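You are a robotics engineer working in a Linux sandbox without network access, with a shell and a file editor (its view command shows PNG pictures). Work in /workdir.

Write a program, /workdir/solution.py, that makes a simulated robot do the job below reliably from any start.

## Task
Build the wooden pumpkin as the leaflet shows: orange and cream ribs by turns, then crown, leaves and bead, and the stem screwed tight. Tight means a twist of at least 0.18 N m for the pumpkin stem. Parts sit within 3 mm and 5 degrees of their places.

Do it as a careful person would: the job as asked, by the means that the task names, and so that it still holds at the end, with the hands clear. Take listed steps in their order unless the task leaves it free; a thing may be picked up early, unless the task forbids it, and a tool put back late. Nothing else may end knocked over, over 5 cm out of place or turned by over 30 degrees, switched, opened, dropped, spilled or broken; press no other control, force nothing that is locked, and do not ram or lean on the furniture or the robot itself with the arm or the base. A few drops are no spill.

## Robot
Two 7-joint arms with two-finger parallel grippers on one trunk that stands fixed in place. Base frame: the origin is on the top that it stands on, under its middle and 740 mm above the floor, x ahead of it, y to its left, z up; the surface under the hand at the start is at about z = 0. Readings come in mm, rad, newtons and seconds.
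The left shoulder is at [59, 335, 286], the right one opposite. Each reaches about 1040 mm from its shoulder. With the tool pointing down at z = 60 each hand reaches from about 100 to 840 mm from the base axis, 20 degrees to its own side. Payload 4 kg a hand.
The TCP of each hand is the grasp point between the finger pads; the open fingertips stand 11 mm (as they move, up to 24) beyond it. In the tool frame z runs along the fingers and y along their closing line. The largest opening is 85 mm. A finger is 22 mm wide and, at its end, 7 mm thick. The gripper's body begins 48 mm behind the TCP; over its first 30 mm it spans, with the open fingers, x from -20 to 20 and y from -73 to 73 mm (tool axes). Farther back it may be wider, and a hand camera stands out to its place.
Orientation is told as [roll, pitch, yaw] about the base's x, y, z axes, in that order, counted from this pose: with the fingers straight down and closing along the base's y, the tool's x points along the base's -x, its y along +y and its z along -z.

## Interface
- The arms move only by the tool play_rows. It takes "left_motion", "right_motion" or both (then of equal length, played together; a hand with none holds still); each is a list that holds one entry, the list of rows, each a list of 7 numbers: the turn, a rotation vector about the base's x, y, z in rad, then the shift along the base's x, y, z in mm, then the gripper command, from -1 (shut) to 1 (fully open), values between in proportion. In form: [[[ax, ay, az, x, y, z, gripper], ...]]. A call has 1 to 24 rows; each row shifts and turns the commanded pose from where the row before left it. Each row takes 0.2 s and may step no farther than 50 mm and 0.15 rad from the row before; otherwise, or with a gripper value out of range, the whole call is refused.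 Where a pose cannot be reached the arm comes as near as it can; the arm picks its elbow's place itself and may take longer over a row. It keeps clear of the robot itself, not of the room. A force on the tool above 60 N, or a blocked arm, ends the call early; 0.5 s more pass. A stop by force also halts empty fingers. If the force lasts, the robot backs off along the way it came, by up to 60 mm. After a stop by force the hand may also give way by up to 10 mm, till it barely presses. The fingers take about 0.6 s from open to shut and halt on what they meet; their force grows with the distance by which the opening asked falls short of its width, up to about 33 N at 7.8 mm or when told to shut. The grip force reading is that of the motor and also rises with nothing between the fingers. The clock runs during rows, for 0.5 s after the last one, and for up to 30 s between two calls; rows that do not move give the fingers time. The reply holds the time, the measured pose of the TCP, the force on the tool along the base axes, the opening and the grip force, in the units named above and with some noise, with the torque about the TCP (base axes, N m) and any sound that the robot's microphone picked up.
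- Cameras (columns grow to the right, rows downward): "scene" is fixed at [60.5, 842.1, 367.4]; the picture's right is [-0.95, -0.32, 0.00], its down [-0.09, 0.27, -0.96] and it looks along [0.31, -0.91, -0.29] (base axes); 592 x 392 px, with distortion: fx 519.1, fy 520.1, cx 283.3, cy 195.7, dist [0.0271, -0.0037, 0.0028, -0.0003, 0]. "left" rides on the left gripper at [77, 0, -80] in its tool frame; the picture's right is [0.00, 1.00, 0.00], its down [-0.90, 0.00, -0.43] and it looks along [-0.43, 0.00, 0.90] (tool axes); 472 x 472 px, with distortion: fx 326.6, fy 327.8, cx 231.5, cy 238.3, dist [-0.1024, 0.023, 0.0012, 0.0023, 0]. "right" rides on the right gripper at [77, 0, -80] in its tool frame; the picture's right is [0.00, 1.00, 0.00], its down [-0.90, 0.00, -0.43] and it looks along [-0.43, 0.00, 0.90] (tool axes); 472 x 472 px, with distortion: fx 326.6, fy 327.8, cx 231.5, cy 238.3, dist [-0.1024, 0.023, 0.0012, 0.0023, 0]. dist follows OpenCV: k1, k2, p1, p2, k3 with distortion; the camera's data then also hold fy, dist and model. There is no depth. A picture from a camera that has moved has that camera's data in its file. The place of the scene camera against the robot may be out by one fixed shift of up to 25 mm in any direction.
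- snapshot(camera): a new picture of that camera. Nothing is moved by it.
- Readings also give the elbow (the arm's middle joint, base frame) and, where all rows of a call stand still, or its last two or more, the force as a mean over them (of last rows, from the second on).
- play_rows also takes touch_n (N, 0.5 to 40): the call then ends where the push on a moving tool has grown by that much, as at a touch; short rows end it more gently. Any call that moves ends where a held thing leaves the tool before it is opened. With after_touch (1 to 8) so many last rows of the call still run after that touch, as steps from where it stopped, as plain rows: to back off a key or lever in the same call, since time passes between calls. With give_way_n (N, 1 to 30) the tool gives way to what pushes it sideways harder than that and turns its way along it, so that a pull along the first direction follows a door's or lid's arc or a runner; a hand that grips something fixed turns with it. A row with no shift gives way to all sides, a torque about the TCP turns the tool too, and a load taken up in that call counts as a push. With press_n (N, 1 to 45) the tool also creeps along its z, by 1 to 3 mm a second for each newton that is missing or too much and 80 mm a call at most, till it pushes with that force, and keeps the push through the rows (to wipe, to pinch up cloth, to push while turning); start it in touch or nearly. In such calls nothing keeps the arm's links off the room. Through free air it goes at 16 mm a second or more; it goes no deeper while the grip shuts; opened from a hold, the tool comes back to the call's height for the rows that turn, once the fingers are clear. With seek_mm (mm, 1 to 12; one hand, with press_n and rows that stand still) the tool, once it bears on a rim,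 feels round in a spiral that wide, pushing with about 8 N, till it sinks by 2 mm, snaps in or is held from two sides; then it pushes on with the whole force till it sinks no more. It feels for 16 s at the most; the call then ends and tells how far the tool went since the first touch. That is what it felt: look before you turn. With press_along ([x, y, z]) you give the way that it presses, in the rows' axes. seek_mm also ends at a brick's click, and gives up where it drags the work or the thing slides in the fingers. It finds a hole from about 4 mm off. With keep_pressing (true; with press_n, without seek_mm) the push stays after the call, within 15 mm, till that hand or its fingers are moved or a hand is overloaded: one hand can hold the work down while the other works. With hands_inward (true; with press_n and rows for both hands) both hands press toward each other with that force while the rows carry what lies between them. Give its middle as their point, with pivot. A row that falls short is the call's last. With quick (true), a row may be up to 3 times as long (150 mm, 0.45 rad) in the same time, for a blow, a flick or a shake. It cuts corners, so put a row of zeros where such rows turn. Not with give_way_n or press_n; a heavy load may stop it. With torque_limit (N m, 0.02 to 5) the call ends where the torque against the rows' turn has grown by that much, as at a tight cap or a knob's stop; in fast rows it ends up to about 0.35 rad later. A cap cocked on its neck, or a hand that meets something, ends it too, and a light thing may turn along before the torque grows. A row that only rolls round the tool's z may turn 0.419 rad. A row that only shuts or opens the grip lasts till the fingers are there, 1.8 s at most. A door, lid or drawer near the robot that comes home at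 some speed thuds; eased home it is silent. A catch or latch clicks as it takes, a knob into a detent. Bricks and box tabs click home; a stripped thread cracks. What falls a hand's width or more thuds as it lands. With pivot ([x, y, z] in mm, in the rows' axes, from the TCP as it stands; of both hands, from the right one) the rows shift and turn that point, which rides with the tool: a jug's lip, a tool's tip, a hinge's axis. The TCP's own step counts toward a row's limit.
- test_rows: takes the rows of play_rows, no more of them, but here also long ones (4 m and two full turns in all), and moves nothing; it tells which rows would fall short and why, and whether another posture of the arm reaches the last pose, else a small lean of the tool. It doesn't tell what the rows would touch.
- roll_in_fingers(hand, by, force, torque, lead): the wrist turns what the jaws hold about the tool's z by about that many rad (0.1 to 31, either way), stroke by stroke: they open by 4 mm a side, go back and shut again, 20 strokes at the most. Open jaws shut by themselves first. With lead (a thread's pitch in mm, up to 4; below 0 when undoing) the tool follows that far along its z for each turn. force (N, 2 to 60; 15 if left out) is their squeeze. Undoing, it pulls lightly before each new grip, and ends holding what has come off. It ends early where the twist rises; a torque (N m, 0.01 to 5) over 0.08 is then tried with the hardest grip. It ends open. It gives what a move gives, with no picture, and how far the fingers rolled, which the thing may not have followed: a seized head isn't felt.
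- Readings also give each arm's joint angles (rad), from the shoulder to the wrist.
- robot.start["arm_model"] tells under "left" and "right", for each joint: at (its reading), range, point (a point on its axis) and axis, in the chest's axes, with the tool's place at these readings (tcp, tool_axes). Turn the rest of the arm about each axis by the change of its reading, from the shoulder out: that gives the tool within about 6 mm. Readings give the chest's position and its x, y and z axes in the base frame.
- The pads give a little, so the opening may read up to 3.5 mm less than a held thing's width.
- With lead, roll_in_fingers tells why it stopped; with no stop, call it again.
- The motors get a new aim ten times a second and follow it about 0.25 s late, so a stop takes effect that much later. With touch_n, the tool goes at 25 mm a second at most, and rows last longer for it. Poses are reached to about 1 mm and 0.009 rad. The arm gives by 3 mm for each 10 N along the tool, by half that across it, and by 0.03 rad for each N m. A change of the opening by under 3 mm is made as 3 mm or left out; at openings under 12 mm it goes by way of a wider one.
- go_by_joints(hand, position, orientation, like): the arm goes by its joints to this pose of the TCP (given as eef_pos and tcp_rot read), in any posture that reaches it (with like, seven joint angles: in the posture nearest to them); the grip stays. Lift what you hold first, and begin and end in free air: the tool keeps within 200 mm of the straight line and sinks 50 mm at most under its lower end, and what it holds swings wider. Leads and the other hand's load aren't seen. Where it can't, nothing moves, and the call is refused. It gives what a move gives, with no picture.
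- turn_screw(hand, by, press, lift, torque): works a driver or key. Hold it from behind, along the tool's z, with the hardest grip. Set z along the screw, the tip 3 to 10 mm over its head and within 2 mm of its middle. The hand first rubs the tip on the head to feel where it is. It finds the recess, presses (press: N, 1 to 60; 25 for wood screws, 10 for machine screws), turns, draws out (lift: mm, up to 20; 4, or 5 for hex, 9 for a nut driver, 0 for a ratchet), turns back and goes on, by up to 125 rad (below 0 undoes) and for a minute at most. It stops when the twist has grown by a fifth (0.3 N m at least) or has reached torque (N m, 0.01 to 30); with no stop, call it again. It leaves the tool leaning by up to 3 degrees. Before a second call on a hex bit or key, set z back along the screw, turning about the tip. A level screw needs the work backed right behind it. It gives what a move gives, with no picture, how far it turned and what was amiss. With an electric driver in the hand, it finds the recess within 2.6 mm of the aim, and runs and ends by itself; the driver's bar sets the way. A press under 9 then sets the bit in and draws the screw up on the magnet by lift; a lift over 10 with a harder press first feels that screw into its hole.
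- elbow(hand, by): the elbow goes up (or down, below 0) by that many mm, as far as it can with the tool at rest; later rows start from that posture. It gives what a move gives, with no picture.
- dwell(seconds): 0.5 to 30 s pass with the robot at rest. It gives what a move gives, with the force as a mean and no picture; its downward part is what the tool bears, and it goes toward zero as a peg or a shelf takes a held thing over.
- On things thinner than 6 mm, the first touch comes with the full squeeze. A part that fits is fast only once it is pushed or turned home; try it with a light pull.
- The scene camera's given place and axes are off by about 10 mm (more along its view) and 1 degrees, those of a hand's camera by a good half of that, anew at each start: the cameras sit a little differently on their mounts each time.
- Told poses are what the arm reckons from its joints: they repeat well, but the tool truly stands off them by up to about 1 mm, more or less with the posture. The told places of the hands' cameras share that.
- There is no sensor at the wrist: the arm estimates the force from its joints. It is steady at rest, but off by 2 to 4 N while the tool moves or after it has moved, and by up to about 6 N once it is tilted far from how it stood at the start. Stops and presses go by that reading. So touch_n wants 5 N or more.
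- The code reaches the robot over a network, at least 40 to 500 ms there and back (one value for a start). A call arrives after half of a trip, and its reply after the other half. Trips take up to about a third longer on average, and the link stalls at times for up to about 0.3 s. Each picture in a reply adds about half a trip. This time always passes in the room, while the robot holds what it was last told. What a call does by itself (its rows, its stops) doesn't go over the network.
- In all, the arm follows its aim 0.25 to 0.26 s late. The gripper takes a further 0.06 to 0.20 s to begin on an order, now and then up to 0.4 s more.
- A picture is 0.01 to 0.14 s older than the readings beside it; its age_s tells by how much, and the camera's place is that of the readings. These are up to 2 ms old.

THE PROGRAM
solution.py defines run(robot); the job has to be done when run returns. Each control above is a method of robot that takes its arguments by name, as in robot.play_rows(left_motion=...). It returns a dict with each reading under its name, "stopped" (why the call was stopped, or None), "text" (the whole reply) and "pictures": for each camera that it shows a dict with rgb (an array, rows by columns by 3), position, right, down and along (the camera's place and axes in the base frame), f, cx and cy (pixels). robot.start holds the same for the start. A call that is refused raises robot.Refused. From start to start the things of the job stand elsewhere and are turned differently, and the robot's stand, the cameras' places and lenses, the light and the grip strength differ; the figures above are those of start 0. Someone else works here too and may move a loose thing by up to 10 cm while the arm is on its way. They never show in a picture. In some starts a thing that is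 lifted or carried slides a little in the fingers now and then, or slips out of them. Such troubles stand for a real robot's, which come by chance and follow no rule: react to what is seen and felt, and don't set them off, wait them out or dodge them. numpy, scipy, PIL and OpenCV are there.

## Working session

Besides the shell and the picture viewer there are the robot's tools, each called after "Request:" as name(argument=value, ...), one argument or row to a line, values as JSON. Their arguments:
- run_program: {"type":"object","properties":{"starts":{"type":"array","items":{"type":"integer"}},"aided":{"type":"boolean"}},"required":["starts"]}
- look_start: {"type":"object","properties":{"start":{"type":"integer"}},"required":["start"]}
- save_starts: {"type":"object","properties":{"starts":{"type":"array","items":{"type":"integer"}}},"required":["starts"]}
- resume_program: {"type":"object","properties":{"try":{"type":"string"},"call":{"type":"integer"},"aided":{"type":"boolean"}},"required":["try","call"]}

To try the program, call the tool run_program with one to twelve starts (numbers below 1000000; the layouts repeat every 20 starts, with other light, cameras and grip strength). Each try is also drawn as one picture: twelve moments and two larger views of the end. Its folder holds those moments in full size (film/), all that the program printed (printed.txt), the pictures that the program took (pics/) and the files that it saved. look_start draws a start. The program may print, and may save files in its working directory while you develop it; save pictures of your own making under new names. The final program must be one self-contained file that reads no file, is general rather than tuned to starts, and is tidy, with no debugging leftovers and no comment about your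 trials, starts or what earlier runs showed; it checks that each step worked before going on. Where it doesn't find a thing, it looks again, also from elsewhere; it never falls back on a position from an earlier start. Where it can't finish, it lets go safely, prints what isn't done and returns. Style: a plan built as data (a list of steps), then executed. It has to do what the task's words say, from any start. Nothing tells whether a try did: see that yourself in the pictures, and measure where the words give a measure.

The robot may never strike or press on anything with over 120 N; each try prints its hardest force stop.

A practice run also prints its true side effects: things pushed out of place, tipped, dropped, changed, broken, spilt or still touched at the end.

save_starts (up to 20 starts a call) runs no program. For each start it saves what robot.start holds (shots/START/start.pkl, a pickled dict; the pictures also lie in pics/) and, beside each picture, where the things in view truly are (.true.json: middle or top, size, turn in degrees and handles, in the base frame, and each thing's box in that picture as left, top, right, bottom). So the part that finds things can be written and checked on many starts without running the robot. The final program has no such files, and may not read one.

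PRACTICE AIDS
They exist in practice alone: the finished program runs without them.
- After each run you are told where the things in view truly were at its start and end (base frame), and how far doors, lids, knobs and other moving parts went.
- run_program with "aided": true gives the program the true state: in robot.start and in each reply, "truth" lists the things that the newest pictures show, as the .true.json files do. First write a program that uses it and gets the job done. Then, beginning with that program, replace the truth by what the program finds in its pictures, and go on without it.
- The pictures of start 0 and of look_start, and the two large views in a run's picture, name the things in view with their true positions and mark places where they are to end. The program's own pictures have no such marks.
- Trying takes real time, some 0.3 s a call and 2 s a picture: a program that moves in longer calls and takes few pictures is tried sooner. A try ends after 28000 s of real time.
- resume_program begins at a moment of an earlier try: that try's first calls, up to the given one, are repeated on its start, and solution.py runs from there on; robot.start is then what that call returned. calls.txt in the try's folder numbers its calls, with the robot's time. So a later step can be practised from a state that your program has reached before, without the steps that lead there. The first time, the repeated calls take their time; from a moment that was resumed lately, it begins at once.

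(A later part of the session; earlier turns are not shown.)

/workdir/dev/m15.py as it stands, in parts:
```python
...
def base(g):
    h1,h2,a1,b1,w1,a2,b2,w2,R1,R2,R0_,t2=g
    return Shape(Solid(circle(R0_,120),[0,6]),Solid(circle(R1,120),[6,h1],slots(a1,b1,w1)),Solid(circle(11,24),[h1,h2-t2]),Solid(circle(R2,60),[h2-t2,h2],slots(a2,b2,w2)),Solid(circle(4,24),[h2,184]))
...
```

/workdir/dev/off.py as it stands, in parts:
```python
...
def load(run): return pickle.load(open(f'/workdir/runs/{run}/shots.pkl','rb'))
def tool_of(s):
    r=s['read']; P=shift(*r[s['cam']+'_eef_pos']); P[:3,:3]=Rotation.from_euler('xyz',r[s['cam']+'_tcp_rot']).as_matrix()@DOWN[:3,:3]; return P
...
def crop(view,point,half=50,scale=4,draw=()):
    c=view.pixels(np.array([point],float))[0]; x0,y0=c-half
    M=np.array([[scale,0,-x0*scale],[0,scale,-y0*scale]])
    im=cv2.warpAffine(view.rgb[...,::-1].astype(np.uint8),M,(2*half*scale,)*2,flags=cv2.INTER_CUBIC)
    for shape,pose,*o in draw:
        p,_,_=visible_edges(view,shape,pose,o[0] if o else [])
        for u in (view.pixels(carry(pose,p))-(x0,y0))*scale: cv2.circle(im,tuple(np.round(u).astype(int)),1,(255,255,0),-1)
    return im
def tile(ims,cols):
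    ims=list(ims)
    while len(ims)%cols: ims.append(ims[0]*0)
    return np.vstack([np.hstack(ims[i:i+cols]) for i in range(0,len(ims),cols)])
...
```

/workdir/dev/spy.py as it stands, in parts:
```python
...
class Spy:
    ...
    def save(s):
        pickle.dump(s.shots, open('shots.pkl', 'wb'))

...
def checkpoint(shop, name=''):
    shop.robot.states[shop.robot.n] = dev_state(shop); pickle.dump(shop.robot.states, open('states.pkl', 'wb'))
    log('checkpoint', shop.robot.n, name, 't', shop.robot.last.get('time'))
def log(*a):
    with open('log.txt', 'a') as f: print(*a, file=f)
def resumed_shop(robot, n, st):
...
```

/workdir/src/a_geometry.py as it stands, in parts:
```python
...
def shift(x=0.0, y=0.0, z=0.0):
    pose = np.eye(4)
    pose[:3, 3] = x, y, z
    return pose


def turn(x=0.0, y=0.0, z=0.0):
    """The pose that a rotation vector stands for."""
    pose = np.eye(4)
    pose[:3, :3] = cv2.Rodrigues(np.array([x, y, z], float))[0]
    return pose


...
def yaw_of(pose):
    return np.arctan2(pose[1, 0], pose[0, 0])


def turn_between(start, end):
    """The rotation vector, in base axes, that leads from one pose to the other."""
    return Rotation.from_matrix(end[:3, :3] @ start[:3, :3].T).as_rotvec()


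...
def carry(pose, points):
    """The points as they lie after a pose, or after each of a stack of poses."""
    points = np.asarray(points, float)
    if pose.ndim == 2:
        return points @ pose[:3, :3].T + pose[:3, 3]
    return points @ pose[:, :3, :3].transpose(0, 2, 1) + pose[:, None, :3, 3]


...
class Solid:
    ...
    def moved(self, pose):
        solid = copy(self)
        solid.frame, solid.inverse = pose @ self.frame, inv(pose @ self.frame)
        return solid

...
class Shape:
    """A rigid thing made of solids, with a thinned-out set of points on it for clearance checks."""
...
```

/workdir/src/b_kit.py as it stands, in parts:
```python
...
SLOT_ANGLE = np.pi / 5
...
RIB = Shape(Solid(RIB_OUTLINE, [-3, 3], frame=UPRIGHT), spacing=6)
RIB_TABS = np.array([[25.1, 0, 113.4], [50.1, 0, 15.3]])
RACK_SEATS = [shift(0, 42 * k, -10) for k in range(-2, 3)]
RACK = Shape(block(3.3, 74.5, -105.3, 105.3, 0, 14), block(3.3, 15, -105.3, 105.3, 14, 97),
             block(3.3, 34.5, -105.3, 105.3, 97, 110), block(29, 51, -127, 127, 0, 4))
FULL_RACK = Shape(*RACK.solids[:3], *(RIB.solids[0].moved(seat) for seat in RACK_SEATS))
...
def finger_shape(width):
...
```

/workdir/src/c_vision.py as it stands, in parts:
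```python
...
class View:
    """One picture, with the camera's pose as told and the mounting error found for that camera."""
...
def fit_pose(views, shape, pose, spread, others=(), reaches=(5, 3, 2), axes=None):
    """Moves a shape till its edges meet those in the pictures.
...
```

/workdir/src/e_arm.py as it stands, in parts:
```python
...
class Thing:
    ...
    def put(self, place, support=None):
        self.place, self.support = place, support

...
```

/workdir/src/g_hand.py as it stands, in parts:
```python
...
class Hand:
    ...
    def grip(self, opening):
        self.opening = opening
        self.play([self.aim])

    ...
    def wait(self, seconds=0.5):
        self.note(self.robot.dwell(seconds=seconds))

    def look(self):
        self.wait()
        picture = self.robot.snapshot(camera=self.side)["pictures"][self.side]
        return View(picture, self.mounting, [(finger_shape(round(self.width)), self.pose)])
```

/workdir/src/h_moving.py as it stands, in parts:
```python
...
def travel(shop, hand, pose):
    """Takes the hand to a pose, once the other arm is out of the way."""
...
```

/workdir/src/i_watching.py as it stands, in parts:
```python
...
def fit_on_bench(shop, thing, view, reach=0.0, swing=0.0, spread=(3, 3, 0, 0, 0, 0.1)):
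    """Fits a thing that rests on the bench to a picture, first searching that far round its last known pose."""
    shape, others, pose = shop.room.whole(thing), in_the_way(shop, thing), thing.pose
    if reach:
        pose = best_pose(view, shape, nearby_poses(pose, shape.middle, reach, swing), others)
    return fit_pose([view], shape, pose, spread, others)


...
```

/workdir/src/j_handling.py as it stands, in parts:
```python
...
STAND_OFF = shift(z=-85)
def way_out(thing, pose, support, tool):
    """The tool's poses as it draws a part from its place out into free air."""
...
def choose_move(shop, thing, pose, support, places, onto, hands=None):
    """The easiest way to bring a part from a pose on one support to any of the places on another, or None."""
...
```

```bash
cd /workdir; cat src/h_moving.py src/i_watching.py src/j_handling.py; cat dev/spy.py dev/stub.py dev/build.sh dev/state.py dev/off.py
```

```text
# ------------------------------------------------------------------ the shop, and moving about in it

class Shop:
    """The robot, the kit and what is known of where everything is."""

    def __init__(self, robot):
        self.robot = robot
        self.hands = [Hand(robot, side) for side in ("left", "right")]
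        self.working = self.hands[0]
        things = [Thing("base", BASE, "walnut", rod_grasps()), Thing("leaflet", LEAFLET, "paper"),
                  Thing("crown", CROWN, "walnut", disc_grasps(66)), Thing("bead", BEAD, "cream", disc_grasps(28)),
                  Thing("large leaf", LARGE_LEAF, "green", leaf_grasps(LARGE_LEAF)),
                  Thing("small leaf", SMALL_LEAF, "yellow", leaf_grasps(SMALL_LEAF)),
                  Thing("stem", STEM, "bark", [])]
        for colour in ("orange", "cream"):
            things.append(rack := Thing(f"{colour} rack", RACK, colour))
            for number, seat in enumerate(RACK_SEATS, 1):
                things.append(rib := Thing(f"{colour} rib {number}", RIB, colour, rib_grasps()))
                rib.put(seat, rack)
        self.things = {thing.name: thing for thing in things}
        self.base = self.things["base"]
        self.room = Room([hand.arm for hand in self.hands], things)

    def other(self, hand):
        return self.hands[hand is self.hands[0]]

    def balls(self, hand):
        """The other arm as this hand will meet it: at rest."""
        other = self.other(hand)
        return arm_balls(other.arm, other.rest)


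def choose_rests(shop):
    """Gives each arm a folded posture, as far to its own side as the wall allows."""
    for hand in shop.hands:
        outward = np.sign(hand.arm.shoulder[1])
        poses = np.array([flat(*hand.arm.shoulder[:2], outward * radians(heading)) @ flat(270, 0, outward * np.pi / 2, 430)
                          @ DOWN for heading in (60, 45, 30, 15, 0, -15)])
        postures = hand.arm.inverse(poses)[0]
        hand.rest = max(postures, key=lambda joints: min(shop.room.clearance(hand.arm, joints[None], 85, [])[0], 35))


def carried_points(hand):
    """Points in the tool's frame that stand for the load, as it is and after sliding a little."""
    if hand.load is None:
        return np.array([[0, side * hand.opening / 2, 42.0] for side in (-1, 0, 1)])
    points = carry(hand.load.place, hand.load.shape.points)
    return np.vstack([points, points[::3] + [0, 0, 14]])


def go(shop, hand, goal):
    """Takes the hand by a clear way to a posture, with the other arm where it is."""
    other, obstacles, load = shop.other(hand), shop.room.placed(), carried_points(hand)
    balls = arm_balls(other.arm, other.posture)
    for _ in range(3):
        if apart(hand.pose, hand.arm.forward(goal[None])[0][0]) < 4:
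            return
        way = free_way(hand.arm, hand.posture, goal,
                       lambda joints: shop.room.clearance(hand.arm, joints, hand.opening, obstacles, balls, load))
        if way is None:
            raise Failed(f"the {hand.side} hand has no clear way")
        if stopped := hand.follow(way):
            raise Failed(stopped)
    if apart(hand.pose, hand.arm.forward(goal[None])[0][0]) >= 4:
        raise Failed(f"the {hand.side} hand does not get to its goal")


def rest(shop, hand):
    go(shop, hand, hand.rest)
    if hand.twisted:
        hand.swing_to(hand.aim)


def travel(shop, hand, pose):
    """Takes the hand to a pose, once the other arm is out of the way."""
    rest(shop, shop.other(hand))
    shop.working = hand
    if hand.twisted:
        rest(shop, hand)
    go(shop, hand, hand.arm.inverse(pose[None])[0][0])


def room_along(shop, hand, corners, width, obstacles, load=np.zeros((0, 3))):
    """The clearance of a hand that goes straight through these poses; below zero if it can't."""
    joints, slack = hand.arm.inverse(pose_line(corners, 15.0))
    if slack.min() < 0 or np.abs(np.diff(joints, axis=0)).max(initial=0) > 0.6:
        return -1.0
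    return shop.room.clearance(hand.arm, joints, width, obstacles, shop.balls(hand), load).min()


def look_at(shop, point, distance, hands=None, lean=(0, 0), unlike=(), without=()):
    """Takes a picture of a point from a clear place, if it can be from another side than in the given views."""
    leans = np.array([(forward, aside) for _ in range(18) for forward in (-40, -20, 0, 20, 40) for aside in (-20, 0, 20)])
    turns = np.array([turn(z=radians(20 * (k // 15))) @ turn(radians(aside), radians(forward)) @ DOWN
                      for k, (forward, aside) in enumerate(leans)])
    obstacles, options = shop.room.placed(), []
    for hand in hands or shop.hands:
        cameras, poses = turns @ hand.camera, turns.copy()
        eyes = point - distance * cameras[:, :3, :3] @ unit(np.array([0, -0.15, 1]))
        poses[:, :3, 3] = eyes - cameras[:, :3, 3]
        joints, slack = hand.arm.inverse(poses)
        cost = (norm(leans - lean, axis=1) / 15 + 0.5 * joint_way(joints, hand.posture) + (hand is not shop.working)
                + 3 * np.maximum(0.3 - slack, 0))
        for view in unlike:
            cost += 2.5 * np.exp(-(norm(cameras[:, :3, :3] - view.told[:3, :3], axis=(1, 2)) / 1.2) ** 2)
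        options += [(cost[k], hand, poses[k], eyes[k]) for k in np.nonzero(slack > 0.03)[0]]
    around, best = point + np.array([(0, 0, 8), (25, 0, 8), (-25, 0, 8), (0, 25, 8), (0, -25, 8)]), None
    for cost, hand, pose, eye in sorted(options, key=lambda option: option[0]):
        if best and cost > best[0]:
            break
        hidden = [shape.hides(place, around, eye, 2.0) for shape, place in shop.room.placed(without) + shop.room.fixed]
        cost += 6 * np.any(hidden, 0).mean()
        if (not best or cost < best[0]) and room_along(shop, hand, [pose], hand.opening, obstacles, carried_points(hand)) > 15:
            best = cost, hand, pose
    if best is None:
        raise Failed("no hand can look there")
    travel(shop, best[1], best[2])
    return best[1].look()


# ------------------------------------------------------------------ measuring where things are

def family(shop, thing):
    return [thing, *shop.room.on(thing)]


def in_the_way(shop, thing):
    """Everything else that may hide a thing."""
    held = [(hand.load.shape, hand.load.pose) for hand in shop.hands if hand.load not in (None, thing)]
    return shop.room.placed(family(shop, thing)) + shop.room.fixed + held


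def nearby_poses(pose, middle, reach, swing):
    """Poses on the bench within reach of this one and turned by up to swing; the middle one is the pose itself."""
    centre = carry(pose, middle)
    steps = np.linspace(-reach, reach, 2 * int(reach / 1.5) + 1)
    turns = np.array([shift(*centre) @ turn(z=angle) @ shift(*-centre) @ pose
                      for angle in np.linspace(-swing, swing, 2 * int(swing / 0.045) + 1)])
    return (np.array([shift(x, y) for x in steps for y in steps])[:, None] @ turns).reshape(-1, 4, 4)


def fit_on_bench(shop, thing, view, reach=0.0, swing=0.0, spread=(3, 3, 0, 0, 0, 0.1)):
    """Fits a thing that rests on the bench to a picture, first searching that far round its last known pose."""
    shape, others, pose = shop.room.whole(thing), in_the_way(shop, thing), thing.pose
    if reach:
        pose = best_pose(view, shape, nearby_poses(pose, shape.middle, reach, swing), others)
    return fit_pose([view], shape, pose, spread, others)


def seen(fit):
    return fit.share > 0.5 and fit.count >= 25


def calibrate(shop, hand):
    """Finds how the hand's camera sits on its mount, from pictures of the base from several sides."""
    base, views, poses = shop.base, [], []
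    hand.grip(85)
    for lean, distance in [((0, 0), 290), ((-20, 0), 250), ((0, 20), 240), ((20, 0), 250), ((0, -20), 290), ((-20, 0), 240)]:
        view = look_at(shop, carry(base.pose, (0, 0, 60)), distance, [hand], lean, views, family(shop, base))
        fit = fit_on_bench(shop, base, view, 18, SLOT_ANGLE / 2, (8, 8, 8, 0.02, 0.02, 0.1))
        if not seen(fit):
            raise Failed("the base is not where it was")
        views.append(view)
        poses.append(fit.pose @ turn(z=SLOT_ANGLE * round(wrap(yaw_of(base.pose) - yaw_of(fit.pose)) / SLOT_ANGLE)))
        base.put(flat(*poses[-1][:2, 3], yaw_of(poses[-1])))
    shape, others = shop.room.whole(base), in_the_way(shop, base)
    matches = [match_edges(view, shape, pose, others, 2) for view, pose in zip(views, poses)]

    def errors(guess):
        pose, mounting = base.pose @ flat(*guess[:3]), nudge(guess[3:])
        return np.concatenate([found.weight * misfit(view, pose, found, view.told @ mounting)
                               for view, found in zip(views, matches)] + [guess[3:] / [10, 10, 10, 0.02, 0.02, 0.02]])

    guess = np.zeros(9)
    for tolerance in (5.0, 0.6):
        result = least_squares(errors, guess, loss="soft_l1", f_scale=tolerance, x_scale="jac")
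        guess = result.x
    if np.quantile(np.abs(result.fun), 0.8) > 1.0:
        raise Failed("the pictures of the base do not agree")
    base.put(base.pose @ flat(*guess[:3]))
    hand.mounting, hand.calibrated = nudge(guess[3:]), True


# ------------------------------------------------------------------ taking and placing parts

# A way to bring a part to a place on a support (None: the bench).
Move = namedtuple("Move", "hand grasp place support")
STAND_OFF = shift(z=-85)


def way_out(thing, pose, support, tool):
    """The tool's poses as it draws a part from its place out into free air."""
    if support is None:
        return [tool, shift(z=12) @ tool, shift(z=12) @ tool @ shift(z=-50)]
    if thing.shape is RIB:
        return [tool, shift(z=14) @ tool, shift(*pose[:3, :3] @ [20, 0, 44]) @ tool]
    return [tool, shift(z=max(ROD_TOP - pose[2, 3], 0) + 32) @ tool]


def pose_on(support, place):
    return place if support is None else support.pose @ place


def room_at(shop, hand, thing, grasp, pose, support):
    """The clearance for taking a part from this pose, or for leaving it there."""
    tool, obstacles = pose @ grasp.pose, shop.room.placed(family(shop, thing))
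    room = room_along(shop, hand, [tool, tool @ STAND_OFF], grasp.opening, obstacles)
    if room > 0:
        way = way_out(thing, pose, support, tool)
        room = min(room, room_along(shop, hand, way, grasp.width, obstacles),
                   room_along(shop, hand, way[-1:], grasp.width, obstacles, carry(inv(grasp.pose), thing.shape.points)))
    return room


def choose_move(shop, thing, pose, support, places, onto, hands=None):
    """The easiest way to bring a part from a pose on one support to any of the places on another, or None."""
    tools, options = np.array([grasp.pose for grasp in thing.grasps]), []
    for hand in hands or shop.hands:
        joints, slack = hand.arm.inverse(pose @ tools)
        usable = np.nonzero((slack > 0) & (hand.arm.inverse(pose @ tools @ STAND_OFF)[1] > 0))[0]
        costs = (np.array([grasp.cost for grasp in thing.grasps]) + 4 * np.maximum(0.3 - slack, 0)
                 + 1.5 * (hand is not shop.working) + 0.1 * joint_way(joints, hand.posture))[usable]
        for index, place in enumerate(places if len(usable) else []):
            there, spare = hand.arm.inverse(pose_on(onto, place) @ tools[usable])
            total = costs + 4 * np.maximum(0.3 - spare, 0) + 0.1 * joint_way(there, joints[usable])
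            options += [(total[k], hand, usable[k], index) for k in np.nonzero(spare > 0)[0]]

    @lru_cache(maxsize=None)
    def room_to_take(hand, number):
        return room_at(shop, hand, thing, thing.grasps[number], pose, support)

    best = None
    for cost, hand, number, index in sorted(options, key=lambda option: option[0]):
        if best and cost >= best[0]:
            break
        room = room_to_take(hand, number)
        if room > 1 and (not best or cost + max(7 - room, 0) < best[0]):
            room = min(room, room_at(shop, hand, thing, thing.grasps[number], pose_on(onto, places[index]), onto))
            if room > 1 and (not best or cost + max(7 - room, 0) < best[0]):
                best = cost + max(7 - room, 0), Move(hand, thing.grasps[number], places[index], onto)


# ---- dev only
import pickle, time
np.set_printoptions(precision=2, suppress=True, linewidth=200)
class Spy:
    def __init__(s, robot):
        s._r = robot; s.start = robot.start; s.Refused = robot.Refused; s.shots = []; s.states = {}; s.n = 0; s.truth = robot.start.get('truth'); s.last = robot.start
        s.shots += [dict(cam=c, pic=p, truth=s.truth, n=0, read={k: v for k, v in robot.start.items() if k != 'pictures'}) for c, p in robot.start.get('pictures', {}).items()]
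    def __getattr__(s, name):
        def call(**k):
            r = getattr(s._r, name)(**k); s.n += 1
            if name == 'snapshot':
                s.truth = r.get('truth')
                s.shots.append(dict(cam=k['camera'], pic=r['pictures'][k['camera']], truth=s.truth, n=s.n, read={k: v for k, v in s.last.items() if k not in ('pictures', 'arm_model')}))
            elif name != 'test_rows':
                s.last = r
                if r.get('stopped'): print(f'   [{s.n}] {name} STOPPED:', r['stopped'][:200])
                if 'sound' in r['text'] or 'heard' in r['text']: print(f'   [{s.n}] SOUND', [l for l in r['text'].split('\n') if 'sound' in l or 'heard' in l])
            return r
        return call
    def save(s):
        pickle.dump(s.shots, open('shots.pkl', 'wb'))

def dev_state(shop):
    L = lambda a: None if a is None else np.asarray(a).tolist()
    return dict(things={n: (L(t.place), None if t.support is None else getattr(t.support, 'name', None) or t.support.side) for n, t in shop.things.items()},
                hands={h.side: (L(h.aim), h.opening, L(h.mounting), h.calibrated, L(h.rest), L(h.camera), h.load and h.load.name) for h in shop.hands},
                wall=L(shop.room.wall), working=shop.working.side, start={k: shop.robot.start[k] for k in ('arm_model', 'chest position')},
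                extra={k: L(v) for k, v in vars(shop).items() if k in ('top',)})
def checkpoint(shop, name=''):
    shop.robot.states[shop.robot.n] = dev_state(shop); pickle.dump(shop.robot.states, open('states.pkl', 'wb'))
    log('checkpoint', shop.robot.n, name, 't', shop.robot.last.get('time'))
def log(*a):
    with open('log.txt', 'a') as f: print(*a, file=f)
def resumed_shop(robot, n, st):
    robot.n = n; r = robot.start = dict(robot.start); r.update(st['start']); r.update(robot._r.dwell(seconds=0.5)); robot.n += 1; r.update(st['start'])
    r['pictures'] = {s: dict(rgb=np.zeros((4, 4, 3)), right=[1, 0, 0], down=[0, 1, 0], along=[0, 0, 1], position=[0, 0, 0], f=1, cx=0, cy=0) for s in ('left', 'right')}
    shop = Shop(robot); A = lambda a: None if a is None else np.array(a)
    by = {**shop.things, **{h.side: h for h in shop.hands}, None: None}
    for n, (p, s) in st['things'].items(): shop.things[n].put(A(p), by[s])
    for h in shop.hands:
        a, h.opening, m, h.calibrated, r, c, l = st['hands'][h.side]; h.aim, h.mounting, h.rest, h.camera, h.load = A(a), A(m), A(r), A(c), by[l]
    shop.room.wall = A(st['wall']); shop.working = by[st['working']]
    for k, v in st.get('extra', {}).items(): setattr(shop, k, A(v))
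    return shop


# ---- dev only: coarse poses from the truth
def truth_poses(T):
    out = {}
    for col in ('orange', 'cream'):
        r = [t for t in T if t['name'] == col + ' rib' and t['foot_top_z'][0] == 5 and t['tilt'] == 0]
        if len(r) == 5: out[col + ' rack'] = flat(*np.mean([t['centre'][:2] for t in r], 0), radians(r[0]['yaw'])) @ shift(-58)
    for t in T:
        P = flat(*t['centre'][:2], radians(t['yaw'])); n = t['name']
        if n == 'pumpkin base': out['base'] = P
        if n == 'crown disc': out['crown'] = P
        if n == 'wooden bead': out['bead'] = P
        if n == 'large leaf': out['large leaf'] = P @ shift(-26.5)
        if n == 'small leaf': out['small leaf'] = P @ shift(-18.5)
        if n == 'leaflet': out['leaflet'] = P @ turn(z=np.pi / 2) @ shift(-96.5)
        if n == 'pumpkin stem': out['stem'] = P @ turn(z=-np.pi / 2) @ shift(z=13) @ turn(y=radians(94)) @ shift(z=-22.5)
    return out

def first_look(shop):
    views = []
    for hand in shop.hands:
        outward = np.sign(hand.arm.shoulder[1])
        hand.move(shift(z=50) @ hand.aim, step=30)
        post = flat(320, outward * 270, outward * radians(30), 430) @ DOWN
        hand.swing_to(post)
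    for hand in shop.hands:
        outward = np.sign(hand.arm.shoulder[1])
        for yaw in range(20, 360, 70):
            pose = flat(350, outward * 170, outward * radians(yaw), 440) @ turn(y=radians(-8)) @ DOWN
            hand.follow([hand.posture, hand.arm.inverse(pose[None])[0][0]])
            views.append(hand.look())
        hand.follow([hand.posture, hand.arm.inverse((flat(320, outward * 270, outward * np.pi, 430) @ DOWN)[None])[0][0]])
    return views

def truth_survey(shop):
    first_look(shop)
    th = {}
    for s in shop.robot.shots:
        for t in s['truth']: th[(t['name'], tuple(np.round(np.array(t['centre'][:2]) / 1)))] = t
    P = truth_poses(list(th.values()))
    for n, p in P.items(): shop.things[n].put(p)
    u = P['orange rack'][:3, 1]; mid = (P['orange rack'][:3, 3] + P['cream rack'][:3, 3]) / 2
    shop.room.wall = np.append(u, u @ mid + 470)
    print('not found', [n for n, t in shop.things.items() if t.place is None])
    choose_rests(shop)
cd /workdir; cat src/*.py "$@" > solution.py
import pickle,sys,numpy as np
def plain(o):
    if isinstance(o,dict): return {k:plain(v) for k,v in o.items()}
    if isinstance(o,(list,tuple)): return [plain(v) for v in o]
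    if isinstance(o,(np.ndarray,np.generic)): return o.tolist()
    return o
st=pickle.load(open(f'/workdir/runs/{sys.argv[1]}/states.pkl','rb'))[int(sys.argv[2])]
open('/workdir/dev/_state.py','w').write(f'\nSTATE_N={sys.argv[2]}\nSTATE={plain(st)!r}\n')
import glob,pickle,sys,time,json
for f in sorted(glob.glob('/workdir/src/*.py')): exec(compile(open(f).read(),f,'exec'))
exec(open('/workdir/dev/stub.py').read())
np.set_printoptions(precision=2, suppress=True, linewidth=200)
def load(run): return pickle.load(open(f'/workdir/runs/{run}/shots.pkl','rb'))
def tool_of(s):
    r=s['read']; P=shift(*r[s['cam']+'_eef_pos']); P[:3,:3]=Rotation.from_euler('xyz',r[s['cam']+'_tcp_rot']).as_matrix()@DOWN[:3,:3]; return P
def mount(t,deg): return nudge(np.r_[t,radians(deg)])
def crop(view,point,half=50,scale=4,draw=()):
    c=view.pixels(np.array([point],float))[0]; x0,y0=c-half
    M=np.array([[scale,0,-x0*scale],[0,scale,-y0*scale]])
    im=cv2.warpAffine(view.rgb[...,::-1].astype(np.uint8),M,(2*half*scale,)*2,flags=cv2.INTER_CUBIC)
    for shape,pose,*o in draw:
        p,_,_=visible_edges(view,shape,pose,o[0] if o else [])
        for u in (view.pixels(carry(pose,p))-(x0,y0))*scale: cv2.circle(im,tuple(np.round(u).astype(int)),1,(255,255,0),-1)
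    return im
def tile(ims,cols):
    ims=list(ims)
    while len(ims)%cols: ims.append(ims[0]*0)
    return np.vstack([np.hstack(ims[i:i+cols]) for i in range(0,len(ims),cols)])
M0={'left':mount([1.38,2.16,8.42],[-.22,.47,-.01]),'right':mount([-3.48,.47,6.52],[.42,-.06,-.37])}
def named(run): return {s['name']:View(s['pic'],M0.get(s['cam'],np.eye(4))) for s in load(run)}
def ortho(v,P,xr,yr,z,res,gain=1.5,step=10,outline=None):
    X,Y=np.meshgrid(np.arange(*xr,res),np.arange(yr[1],yr[0],-res)); im=v.sample(v.rgb,v.pixels(carry(P,np.stack([X,Y,0*X+z],-1))))
    im=np.ascontiguousarray(np.clip(im[...,::-1]*gain,0,255).astype(np.uint8))
    for a in range(int(np.ceil(xr[0]/step))*step,int(xr[1]),step):
        x=int(round((a-xr[0])/res)); im[:,x]=im[:,x]*.75+50; cv2.putText(im,str(a),(x+1,10),0,.35,(255,255,255))
    for b in range(int(np.floor(yr[0]/step))*step+step,int(yr[1]),step):
        y=int(round((yr[1]-b)/res)); im[y]=im[y]*.75+50; cv2.putText(im,str(b),(1,y-1),0,.35,(255,255,255))
    if outline is not None: cv2.polylines(im,[np.round(np.c_[outline[:,0]-xr[0],yr[1]-outline[:,1]]/res).astype(np.int32)],True,(255,255,0),1)
    return im
```

```bash
cd /workdir; cat dev/e10.py; cat dev/layouts.py; tail -30 runs/012_start0/calls.txt; cat runs/012_start0/printed.txt | tail -40; cat shots/0/*scene*.true.json 2>/dev/null | head -c 3000; ls shots/0 shots/0/*
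```

```text
def run(robot):
    robot = Spy(robot)
    try:
        shop = Shop(robot)
        truth_survey(shop)
        hand = shop.hands[0]
        calibrate(shop, hand)
        print(hand.side, hand.mounting[:3, 3], np.degrees(turn_between(np.eye(4), hand.mounting)), shop.base.pose[:2, 3], np.degrees(yaw_of(shop.base.pose)), hand.reply['time'])
        checkpoint(shop, 'calibrated')
        def err(t): log(t, hand.reply['time'], (hand.pose - hand.aim)[:3, 3], 1000 * turn_between(hand.aim, hand.pose), hand.force)
        for P in (flat(400, 100, 1, 300), flat(300, 0, 3, 250), flat(350, 250, 2.5, 260)):
            travel(shop, hand, P @ DOWN); err('travel')
            for k in range(5): hand.wait(); err('  wait')
            for k in range(3): hand.play([hand.aim]); err('  still row')
        for k in range(10): hand.play([shift(0.3) @ hand.aim]); err('x+0.3')
        for k in range(10): hand.play([shift(0, -0.3) @ hand.aim]); err('y-0.3')
        for k in range(6): hand.play([shift(0, 0, -2) @ hand.aim]); err('z-2')
        for k in range(6): hand.play([hand.aim @ turn(0.003)]); err('rx 3')
    finally:
        robot.save()
import json,pickle
def load_layout(s):
    d=pickle.load(open(f'/workdir/shots/{s}/start.pkl','rb')); th={}
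    for c in ['scene','left','right']:
        for t in json.load(open(f'/workdir/shots/{s}/pics/000_{c}.true.json'))['things']: th[(t['name'],tuple(t['centre']))]=t
    return d,list(th.values())
def truth_poses(T):
    out={}
    for col in ('orange','cream'):
        r=[t for t in T if t['name']==col+' rib' and t['foot_top_z'][0]==5 and t['tilt']==0]
        if len(r)==5: out[col]=flat(*np.mean([t['centre'][:2] for t in r],0),radians(r[0]['yaw']))@shift(-58)
    for t in T:
        P=flat(*t['centre'][:2],radians(t['yaw'])); n=t['name']
        if n=='pumpkin base': out['base']=P
        if n=='crown disc': out['crown']=P
        if n=='wooden bead': out['bead']=P
        if n=='large leaf': out['large leaf']=P@shift(-26.5)
        if n=='small leaf': out['small leaf']=P@shift(-18.5)
        if n=='leaflet': out['leaflet']=P@turn(z=np.pi/2)@shift(-96.5)
        if n=='pumpkin stem': out['stem']=P@turn(z=-np.pi/2)@shift(z=13)@turn(y=radians(94))@shift(z=-22.5)
    return out
92 173.3 s play_rows
93 174.3 s play_rows
94 175.3 s play_rows
95 176.3 s play_rows
96 177.3 s play_rows
97 178.3 s play_rows
98 179.3 s play_rows
99 180.3 s play_rows
100 181.3 s play_rows
101 182.3 s play_rows
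102 183.3 s play_rows
103 184.3 s play_rows
104 185.3 s play_rows
105 186.3 s play_rows
106 187.3 s play_rows
107 188.2 s play_rows
108 189.2 s play_rows
109 190.2 s play_rows
110 191.2 s play_rows
111 192.2 s play_rows
112 193.2 s play_rows
113 194.2 s play_rows
114 195.2 s play_rows
115 196.2 s play_rows
116 197.2 s play_rows
117 198.1 s play_rows
118 199.2 s play_rows
119 200.1 s play_rows
120 201.1 s play_rows
121 202.1 s play_rows
not found []
left [1.11 2.06 8.21] [-0.26  0.55 -0.06] [250.95 -17.97] 150.23499388320644 118.2
shots/0/start.pkl

shots/0:
pics
start.pkl

shots/0/pics:
000_left.json
000_left.png
000_left.true.json
000_right.json
000_right.png
000_right.true.json
000_scene.json
000_scene.png
000_scene.true.json
```

View /workdir/runs/012_start0/film.png

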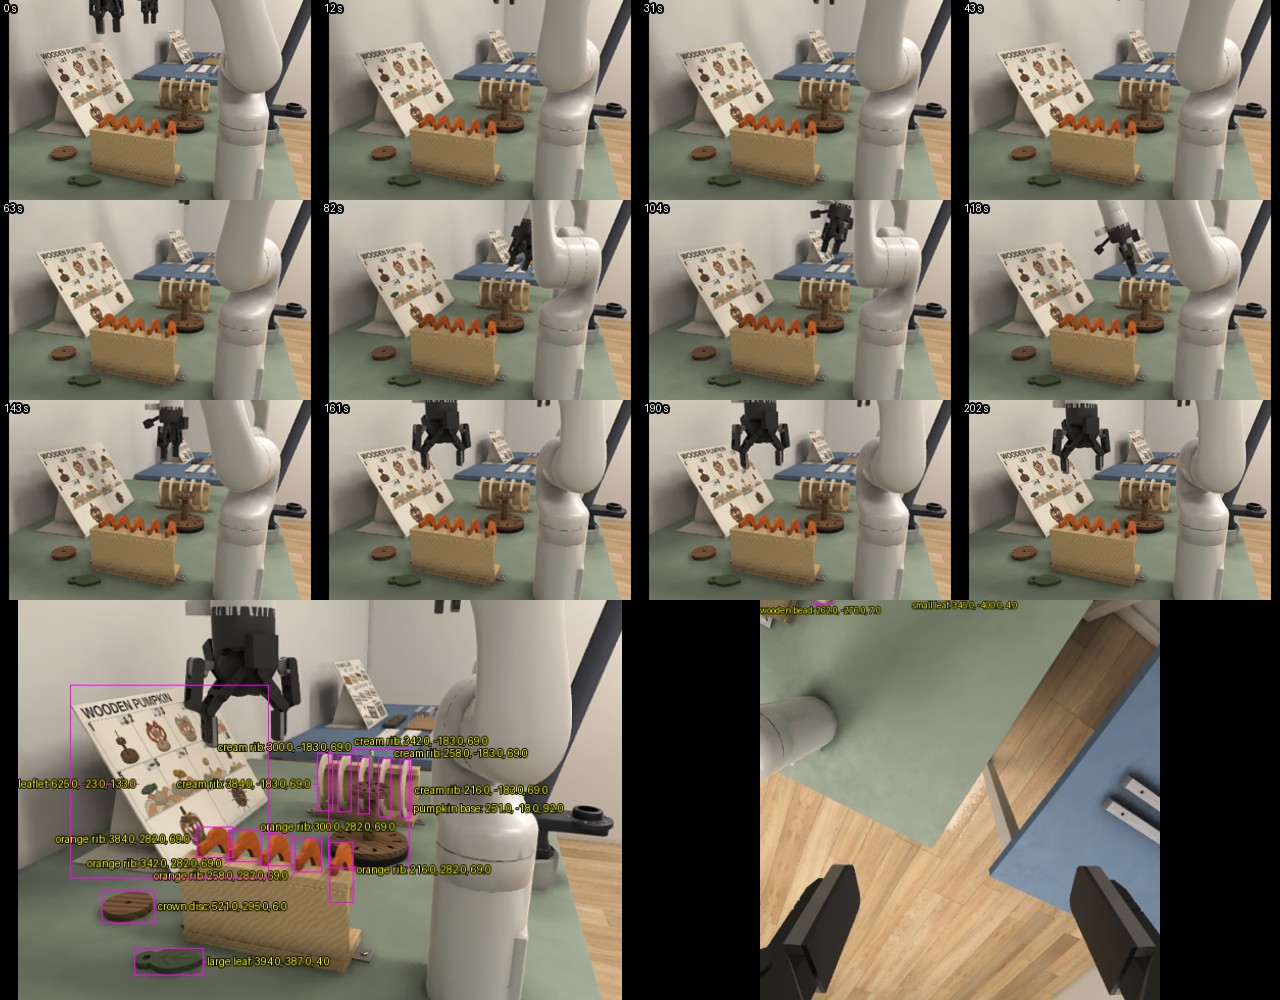

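```bash
cd /workdir; python dev/state.py 012_start0 60; cat > dev/e11.py <<'EOF'
def run(robot):
    robot = Spy(robot)
    try:
        shop = resumed_shop(robot, STATE_N, STATE)
        hand = shop.hands[0]; base = shop.base
        rib = shop.things['orange rib 3']; rack = rib.support
        t0 = time.process_time()
        move = choose_move(shop, rib, rib.pose, rack, [turn(z=k * SLOT_ANGLE) for k in range(10)], base, [hand])
        log('plan', time.process_time() - t0, move.grasp, np.degrees(yaw_of(move.place)))
        hand.grip(move.grasp.opening)
        travel(shop, hand, rib.pose @ move.grasp.pose @ STAND_OFF)
        view = hand.look()
        fit = fit_on_bench(shop, rack, view, 0, 0, (3, 3, 1, 0.005, 0.005, 0.03))
        log('rack', fit.share, fit.count, (inv(rack.pose) @ fit.pose)[:3, 3], 1000 * turn_between(rack.pose, fit.pose))
        rack.put(fit.pose)
        tool = rib.pose @ move.grasp.pose
        hand.move(tool @ shift(z=-35))
        log(hand.move(tool, step=5, touch_n=8))
        hand.look()
        hand.grip(0)
        hand.look()
        log('width', hand.width, hand.force, (inv(tool) @ hand.pose)[:3, 3])
        way = way_out(rib, rib.pose, rack, hand.aim)
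        rib.put(inv(hand.pose) @ rib.pose, hand); hand.load = rib
        log(hand.move(way[1], step=5, touch_n=12), hand.force)
        hand.move(way[2])
        hand.look()
        target = base.pose @ move.place
        way = way_out(rib, target, base, target @ inv(rib.place))
        travel(shop, hand, way[2])
        for k in (2, 1):
            hand.move(way[k], step=10)
            view = hand.look()
            fit = fit_on_bench(shop, base, view, 0, 0, (2, 2, 0.5, 0.003, 0.003, 0.02))
            log('base', fit.share, fit.count, (inv(base.pose) @ fit.pose)[:3, 3], 1000 * turn_between(base.pose, fit.pose))
        base.put(fit.pose)
        checkpoint(shop, 'hover')
        target = base.pose @ move.place
        def err(): 
            d = inv(target) @ rib.pose
            return np.r_[(carry(d, RIB_TABS) - RIB_TABS).ravel()]
        for dx, dy in [(0, 0), (0, .5), (0, -.5), (0, 1), (0, -1), (0, 1.5), (0, -1.5), (1, 0), (-1, 0), (0, 2.2), (0, -2.2), (2, 0), (-2, 0), (0, 0)]:
            tool = target @ shift(dx, dy) @ inv(rib.place)
            hand.move(shift(z=14) @ tool, step=5); hand.move(shift(z=10) @ tool, step=2); hand.wait()
            e0 = err(); f0 = hand.force
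            st = hand.move(shift(z=-1) @ tool, step=2, touch_n=7); f1 = hand.force; hand.wait()
            log((dx, dy), 'before', e0, 'after', err(), 'F', f1 - f0, hand.force - f0, hand.moment, bool(st))
            hand.look()
            hand.move(shift(z=14 - err()[2]) @ hand.aim, step=3)
    finally:
        robot.save()
EOF
sh dev/build.sh dev/spy.py dev/stub.py dev/_state.py dev/e11.py
```

```text
(no output)
```

Request:
resume_program(
  try="runs/012_start0",
  call=60,
  aided=true,
)

```text
start 0: the program ran to its end; ended at 294 s after 135 calls; force stops 0; side effects: pk orange2 is still touched; picture: runs/013_start0/film.png
truly, at the start (base frame, mm): pumpkin base middle [251.0, -18.0, 92.0], turned 150.0 degrees; orange rib middle [216.0, 282.0, 69.0], turned -90.0 degrees; orange rib middle [258.0, 282.0, 69.0], turned -90.0 degrees; orange rib middle [300.0, 282.0, 69.0], turned -90.0 degrees; orange rib middle [342.0, 282.0, 69.0], turned -90.0 degrees; orange rib middle [384.0, 282.0, 69.0], turned -90.0 degrees; cream rib middle [216.0, -183.0, 69.0], turned 90.0 degrees; cream rib middle [258.0, -183.0, 69.0], turned 90.0 degrees; cream rib middle [300.0, -183.0, 69.0], turned 90.0 degrees; cream rib middle [342.0, -183.0, 69.0], turned 90.0 degrees; cream rib middle [384.0, -183.0, 69.0], turned 90.0 degrees; crown disc middle [521.0, 295.0, 6.0], turned -165.0 degrees; large leaf middle [394.0, 387.0, 4.0], turned -164.0 degrees; small leaf middle [345.0, -400.0, 4.0], turned -70.0 degrees; pumpkin stem middle [400.0, -477.0, 12.0], turned -122.0 degrees; leaflet middle [625.0, -23.0, 133.0], turned -88.0 degrees
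truly, at the end (base frame, mm): pumpkin base middle [251.0, -18.0, 92.0], turned 150.0 degrees; orange rib middle [216.0, 282.0, 69.0], turned -90.0 degrees; orange rib middle [258.0, 282.0, 69.0], turned -90.0 degrees; orange rib middle [202.0, 9.0, 90.0], turned 150.0 degrees; orange rib middle [342.0, 282.0, 69.0], turned -90.0 degrees; orange rib middle [384.0, 282.0, 69.0], turned -90.0 degrees; cream rib middle [216.0, -183.0, 69.0], turned 90.0 degrees; cream rib middle [258.0, -183.0, 69.0], turned 90.0 degrees; cream rib middle [300.0, -183.0, 69.0], turned 90.0 degrees; cream rib middle [342.0, -183.0, 69.0], turned 90.0 degrees; cream rib middle [384.0, -183.0, 69.0], turned 90.0 degrees; crown disc middle [521.0, 295.0, 6.0], turned -165.0 degrees; large leaf middle [394.0, 387.0, 4.0], turned -164.0 degrees; small leaf middle [345.0, -400.0, 4.0], turned -70.0 degrees; wooden bead middle [262.0, -276.0, 7.0], turned -12.0 degrees; leaflet middle [625.0, -23.0, 133.0], turned -88.0 degrees
   [87] play_rows STOPPED: stopped in row 6 (left hand): the force on the tool changed by as much as was asked; the commanded pose now lies on the row's line, as far along as the tool got
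   [111] play_rows STOPPED: stopped in row 6 (left hand): the force on the tool changed by as much as was asked; the commanded pose now lies on the row's line, as far along as the tool got
   [119] play_rows STOPPED: stopped in row 6 (left hand): the force on the tool changed by as much as was asked; the commanded pose now lies on the row's line, as far along as the tool got
   [127] play_rows STOPPED: stopped in row 3 (left hand): the force on the tool changed by as much as was asked; the commanded pose now lies on the row's line, as far along as the tool got
   [135] play_rows STOPPED: stopped in row 6 (left hand): the force on the tool changed by as much as was asked; the commanded pose now lies on the row's line, as far along as the tool got
   [143] play_rows STOPPED: stopped in row 6 (left hand): the force on the tool changed by as much as was asked; the commanded pose now lies on the row's line, as far along as the tool got
   [151] play_rows STOPPED: stopped in row 3 (left hand): the force on the tool changed by as much as was asked; the commanded pose now lies on the row's line, as far along as the tool got
   [159] play_rows STOPPED: stopped in row 3 (left hand): the force on the tool changed by as much as was asked; the commanded pose now lies on the row's line, as far along as the tool got
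   [175] play_rows STOPPED: stopped in row 5 (left hand): the force on the tool changed by as much as was asked; the commanded pose now lies on the row's line, as far along as the tool got
   [183] play_rows STOPPED: stopped in row 3 (left hand): the force on the tool changed by as much as was asked; the commanded pose now lies on the row's line, as far along as the tool got
```

```bash
cd /workdir; cat runs/013_start0/log.txt; python - <<'EOF'
exec(open('dev/off.py').read())
S=load('013_start0'); print([(s['cam'],s['n']) for s in S])
S=[s for s in S if s['n']>0]
cv2.imwrite('/tmp/a.png',tile([s['pic']['rgb'][...,::-1] for s in S[:6]],3))
EOF
```

```text
plan 0.042822236999999985 Grasp(pose=array([[  1.,   0.,   0.,  68.],
       [  0.,  -1.,   0.,   0.],
       [  0.,   0.,  -1., 138.],
       [  0.,   0.,   0.,   1.]]), opening=20, width=6, cost=0.0) 0.0
rack 0.8837696335078534 844 [0.63 0.5  2.03] [ 2.57  0.42 -0.9 ]
None
width 5.9 [ 0.3 -0.5 -0.2] [ 0.04  0.29 -0.34]
None [-1.  -2.1 -0.7]
base 0.8473895582329317 211 [-0.89  0.2  -0.25] [ 0.34 -1.26 -0.45]
base 0.8614232209737828 230 [-0.59  0.06  0.28] [ 0.79 -1.37 -1.05]
checkpoint 83 hover t 150.4
(0, 0) before [ 0.45  0.6  10.48  0.57  0.58 10.51] after [0.69 0.45 1.59 1.01 0.45 1.67] F [ 0.8  1.9 -0.2] [ 0.8  1.9 -0.4] [0.09 0.05 0.02] True
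(0, 0.5) before [ 0.62  0.7   9.98  0.74  0.68 10.01] after [0.37 0.47 1.37 0.49 0.28 1.41] F [0.4 0.7 6.3] [0.3 0.7 6.3] [ 0.41  0.22 -0.01] False
(0, -0.5) before [ 0.46 -0.43  9.97  0.58 -0.45 10.  ] after [ 0.66 -0.05  1.57  0.78 -0.24  1.61] F [ 1.1 -0.7  5. ] [ 1.  -0.8  5.1] [0.24 0.29 0.08] False
(0, 1) before [ 0.4   1.49 10.48  0.51  1.47 10.51] after [0.54 0.62 1.48 0.66 0.63 1.51] F [ 0.3 -1.   1. ] [ 0.5 -1.3  0.9] [0.29 0.18 0.03] True
(0, -1) before [ 0.02 -0.1  10.26 -0.06  0.08 10.24] after [0.68 0.18 1.66 0.61 0.35 1.64] F [ 1.1 -2.4  2.3] [ 1.2 -2.5  2.1] [0.38 0.39 0.07] True
(0, 1.5) before [ 0.35  1.94 10.46  0.27  2.11 10.44] after [ 0.47  2.12 10.46  0.4   2.3  10.44] F [ 0.6 -0.1 -0.5] [ 0.7 -0.1 -0.8] [0.43 0.17 0.02] True
(0, -1.5) before [ 0.19 -0.8  11.06  0.12 -0.63 11.04] after [ 0.5  -0.31  1.77  0.62 -0.09  1.81] F [ 1.  -1.4  1.3] [-0.8 -1.7  1.1] [0.47 0.15 0.06] True
(1, 0) before [1.52 0.72 9.72 1.54 0.8  9.73] after [1.13 0.62 1.62 1.15 0.7  1.62] F [0.6 0.3 2. ] [0.5 0.2 1.9] [0.3  0.21 0.06] True
(-1, 0) before [-1.26  0.66 10.7  -1.44  0.74 10.66] after [-1.09  0.84 10.62 -1.07  0.92 10.62] F [-0.7 -0.5 -0.5] [-0.7 -0.5 -0.9] [0.33 0.02 0.02] True
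(0, 2.2) before [ 0.21  2.4  10.82  0.23  2.47 10.83] after [ 0.15  2.71 10.62  0.17  2.78 10.63] F [0.2 0.  0.4] [0.3 0.  0.2] [ 0.35  0.16 -0.04] True
(0, -2.2) before [ 0.13 -1.69 11.02  0.15 -1.61 11.02] after [ 0.45 -0.35  1.75  0.18 -0.15  1.68] F [-2.7 -1.5  4.7] [-2.8 -1.5  4.6] [ 0.2   0.07 -0.1 ] False
(2, 0) before [ 2.29  0.14 10.66  2.21  0.22 10.64] after [1.67 0.3  6.69 1.3  0.37 6.6 ] F [0.  0.2 2.1] [ 0.3 -1.5  1.6] [ 0.12 -0.09 -0.01] True
(-2, 0) before [-1.77  0.22 10.42 -1.75  0.3  10.42] after [-1.65  0.41 10.42 -1.62  0.48 10.42] F [-0.5  0.1 -1. ] [-0.4  0.2 -1.4] [ 0.27 -0.08 -0.02] True
(0, 0) before [-0.22  0.53 10.52 -0.2   0.61 10.52] after [0.79 0.54 1.68 0.91 0.56 1.71] F [0.4 3.  5. ] [0.4 2.9 5. ] [ 0.4   0.19 -0.01] False
[('left', 0), ('left', 65), ('left', 69), ('left', 72), ('left', 76), ('left', 80), ('left', 83), ('left', 90), ('left', 98), ('left', 106), ('left', 114), ('left', 122), ('left', 130), ('left', 138), ('left', 146), ('left', 154), ('left', 162), ('left', 170), ('left', 178), ('left', 186), ('left', 194)]
```

View /tmp/a.png

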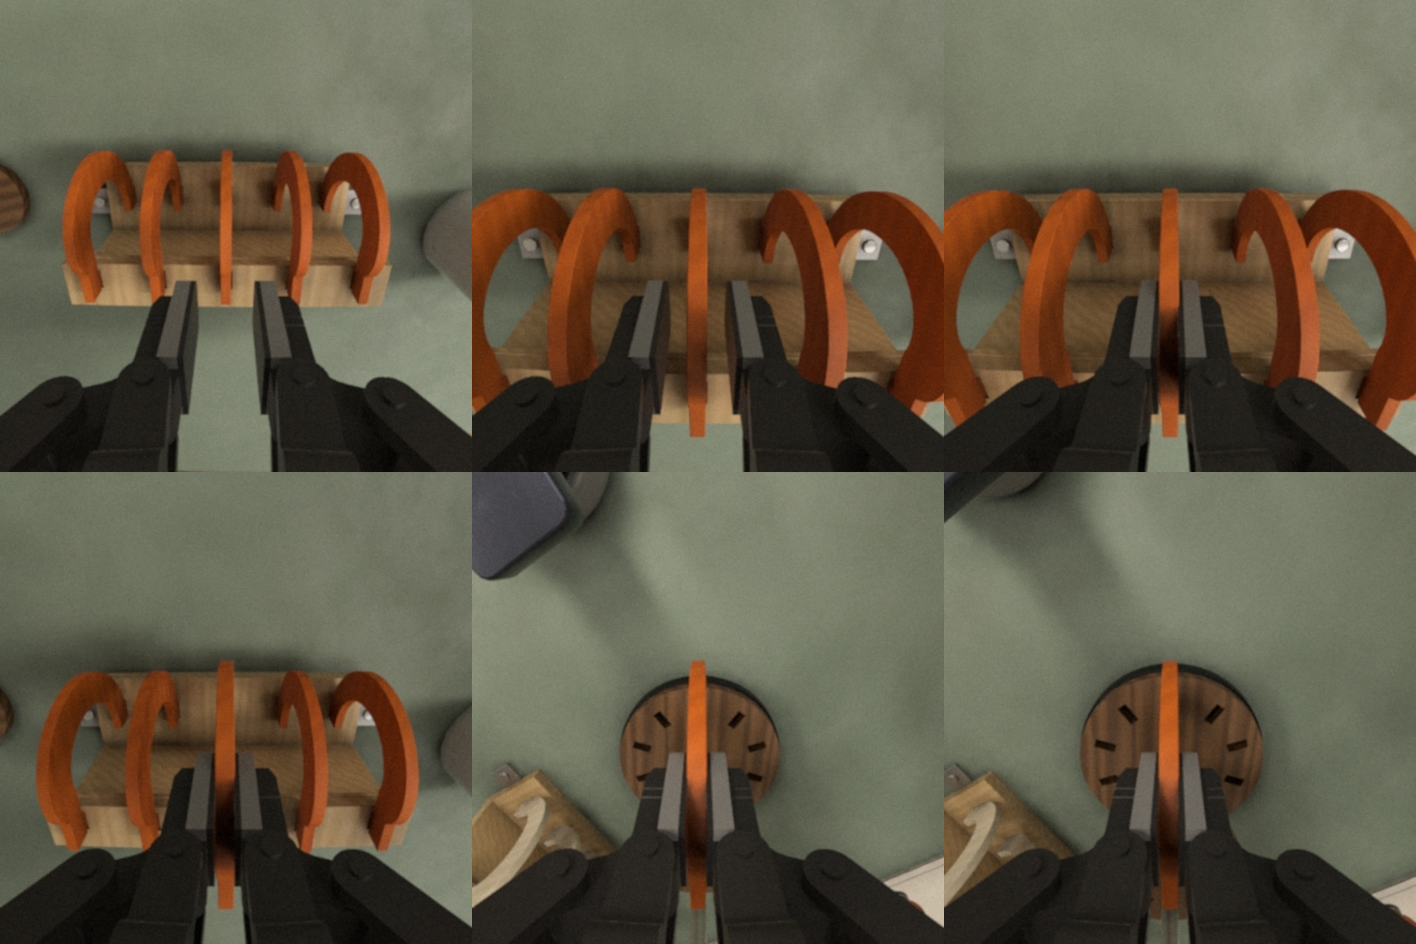

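```bash
cd /workdir; cat > dev/m20.py <<'EOF'
exec(open('dev/off.py').read()); exec(open('dev/_state.py').read())
S=[s for s in load('013_start0') if s['n']>0]
M=np.array(STATE['hands']['left'][2]); rack=np.array(STATE['things']['orange rack'][0])
ims=[]
for s in S[:2]:
    T=tool_of(s); v=View(s['pic'],M,[(finger_shape(20),T)])
    ribs=Shape(*(RIB.solids[0].moved(seat) for seat in RACK_SEATS))
    for nm,sh,o in (('ribs',ribs,[(RACK,rack)]),('rack',RACK,[(ribs,rack)])):
        for sp in ((3,3,3,.005,.005,.03),(3,3,0,0,0,.03)):
            f=fit_pose([v],sh,rack,sp,o); print(nm,f.share,f.count,(inv(rack)@f.pose)[:3,3],1000*turn_between(rack,f.pose))
    ims.append(crop(v,carry(rack,(60,50,90)),110,3,[(FULL_RACK,f.pose)]))
cv2.imwrite('/tmp/a.png',tile(ims,2))
print([t for t in S[0]['truth'] if 'rib' in t['name']][:2])
EOF
python dev/m20.py
```

```text
ribs 0.9298245614035088 530 [0.58 0.55 2.26] [ 2.12  0.14 -1.36]
ribs 0.6170212765957447 348 [0.5  0.66 0.  ] [ 0.    0.   -2.04]
rack 0.8233532934131736 275 [0.59 0.49 1.79] [ 3.81 -0.73 -1.42]
rack 0.7104477611940299 238 [0.04 0.24 0.  ] [ 0.    0.   -1.38]
ribs 0.9271844660194175 382 [1.21 0.78 2.34] [-0.4  -0.2  -1.44]
ribs 0.43414634146341463 178 [0.71 0.75 0.  ] [ 0.   0.  -1.2]
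rack 0.8111587982832618 189 [0.8  0.66 2.01] [ 4.75 -0.54 -1.8 ]
rack 0.6 141 [0.7  0.18 0.  ] [ 0.    0.   -6.89]
[{'name': 'orange rib', 'centre': [216.0, 282.0, 69.0], 'size': [82.0, 6.0, 128.0], 'yaw': -90.0, 'tilt': 0, 'foot_top_z': [5.0, 134.0]}, {'name': 'orange rib', 'centre': [258.0, 282.0, 69.0], 'size': [82.0, 6.0, 128.0], 'yaw': -90.0, 'tilt': 0, 'foot_top_z': [5.0, 134.0]}]
```

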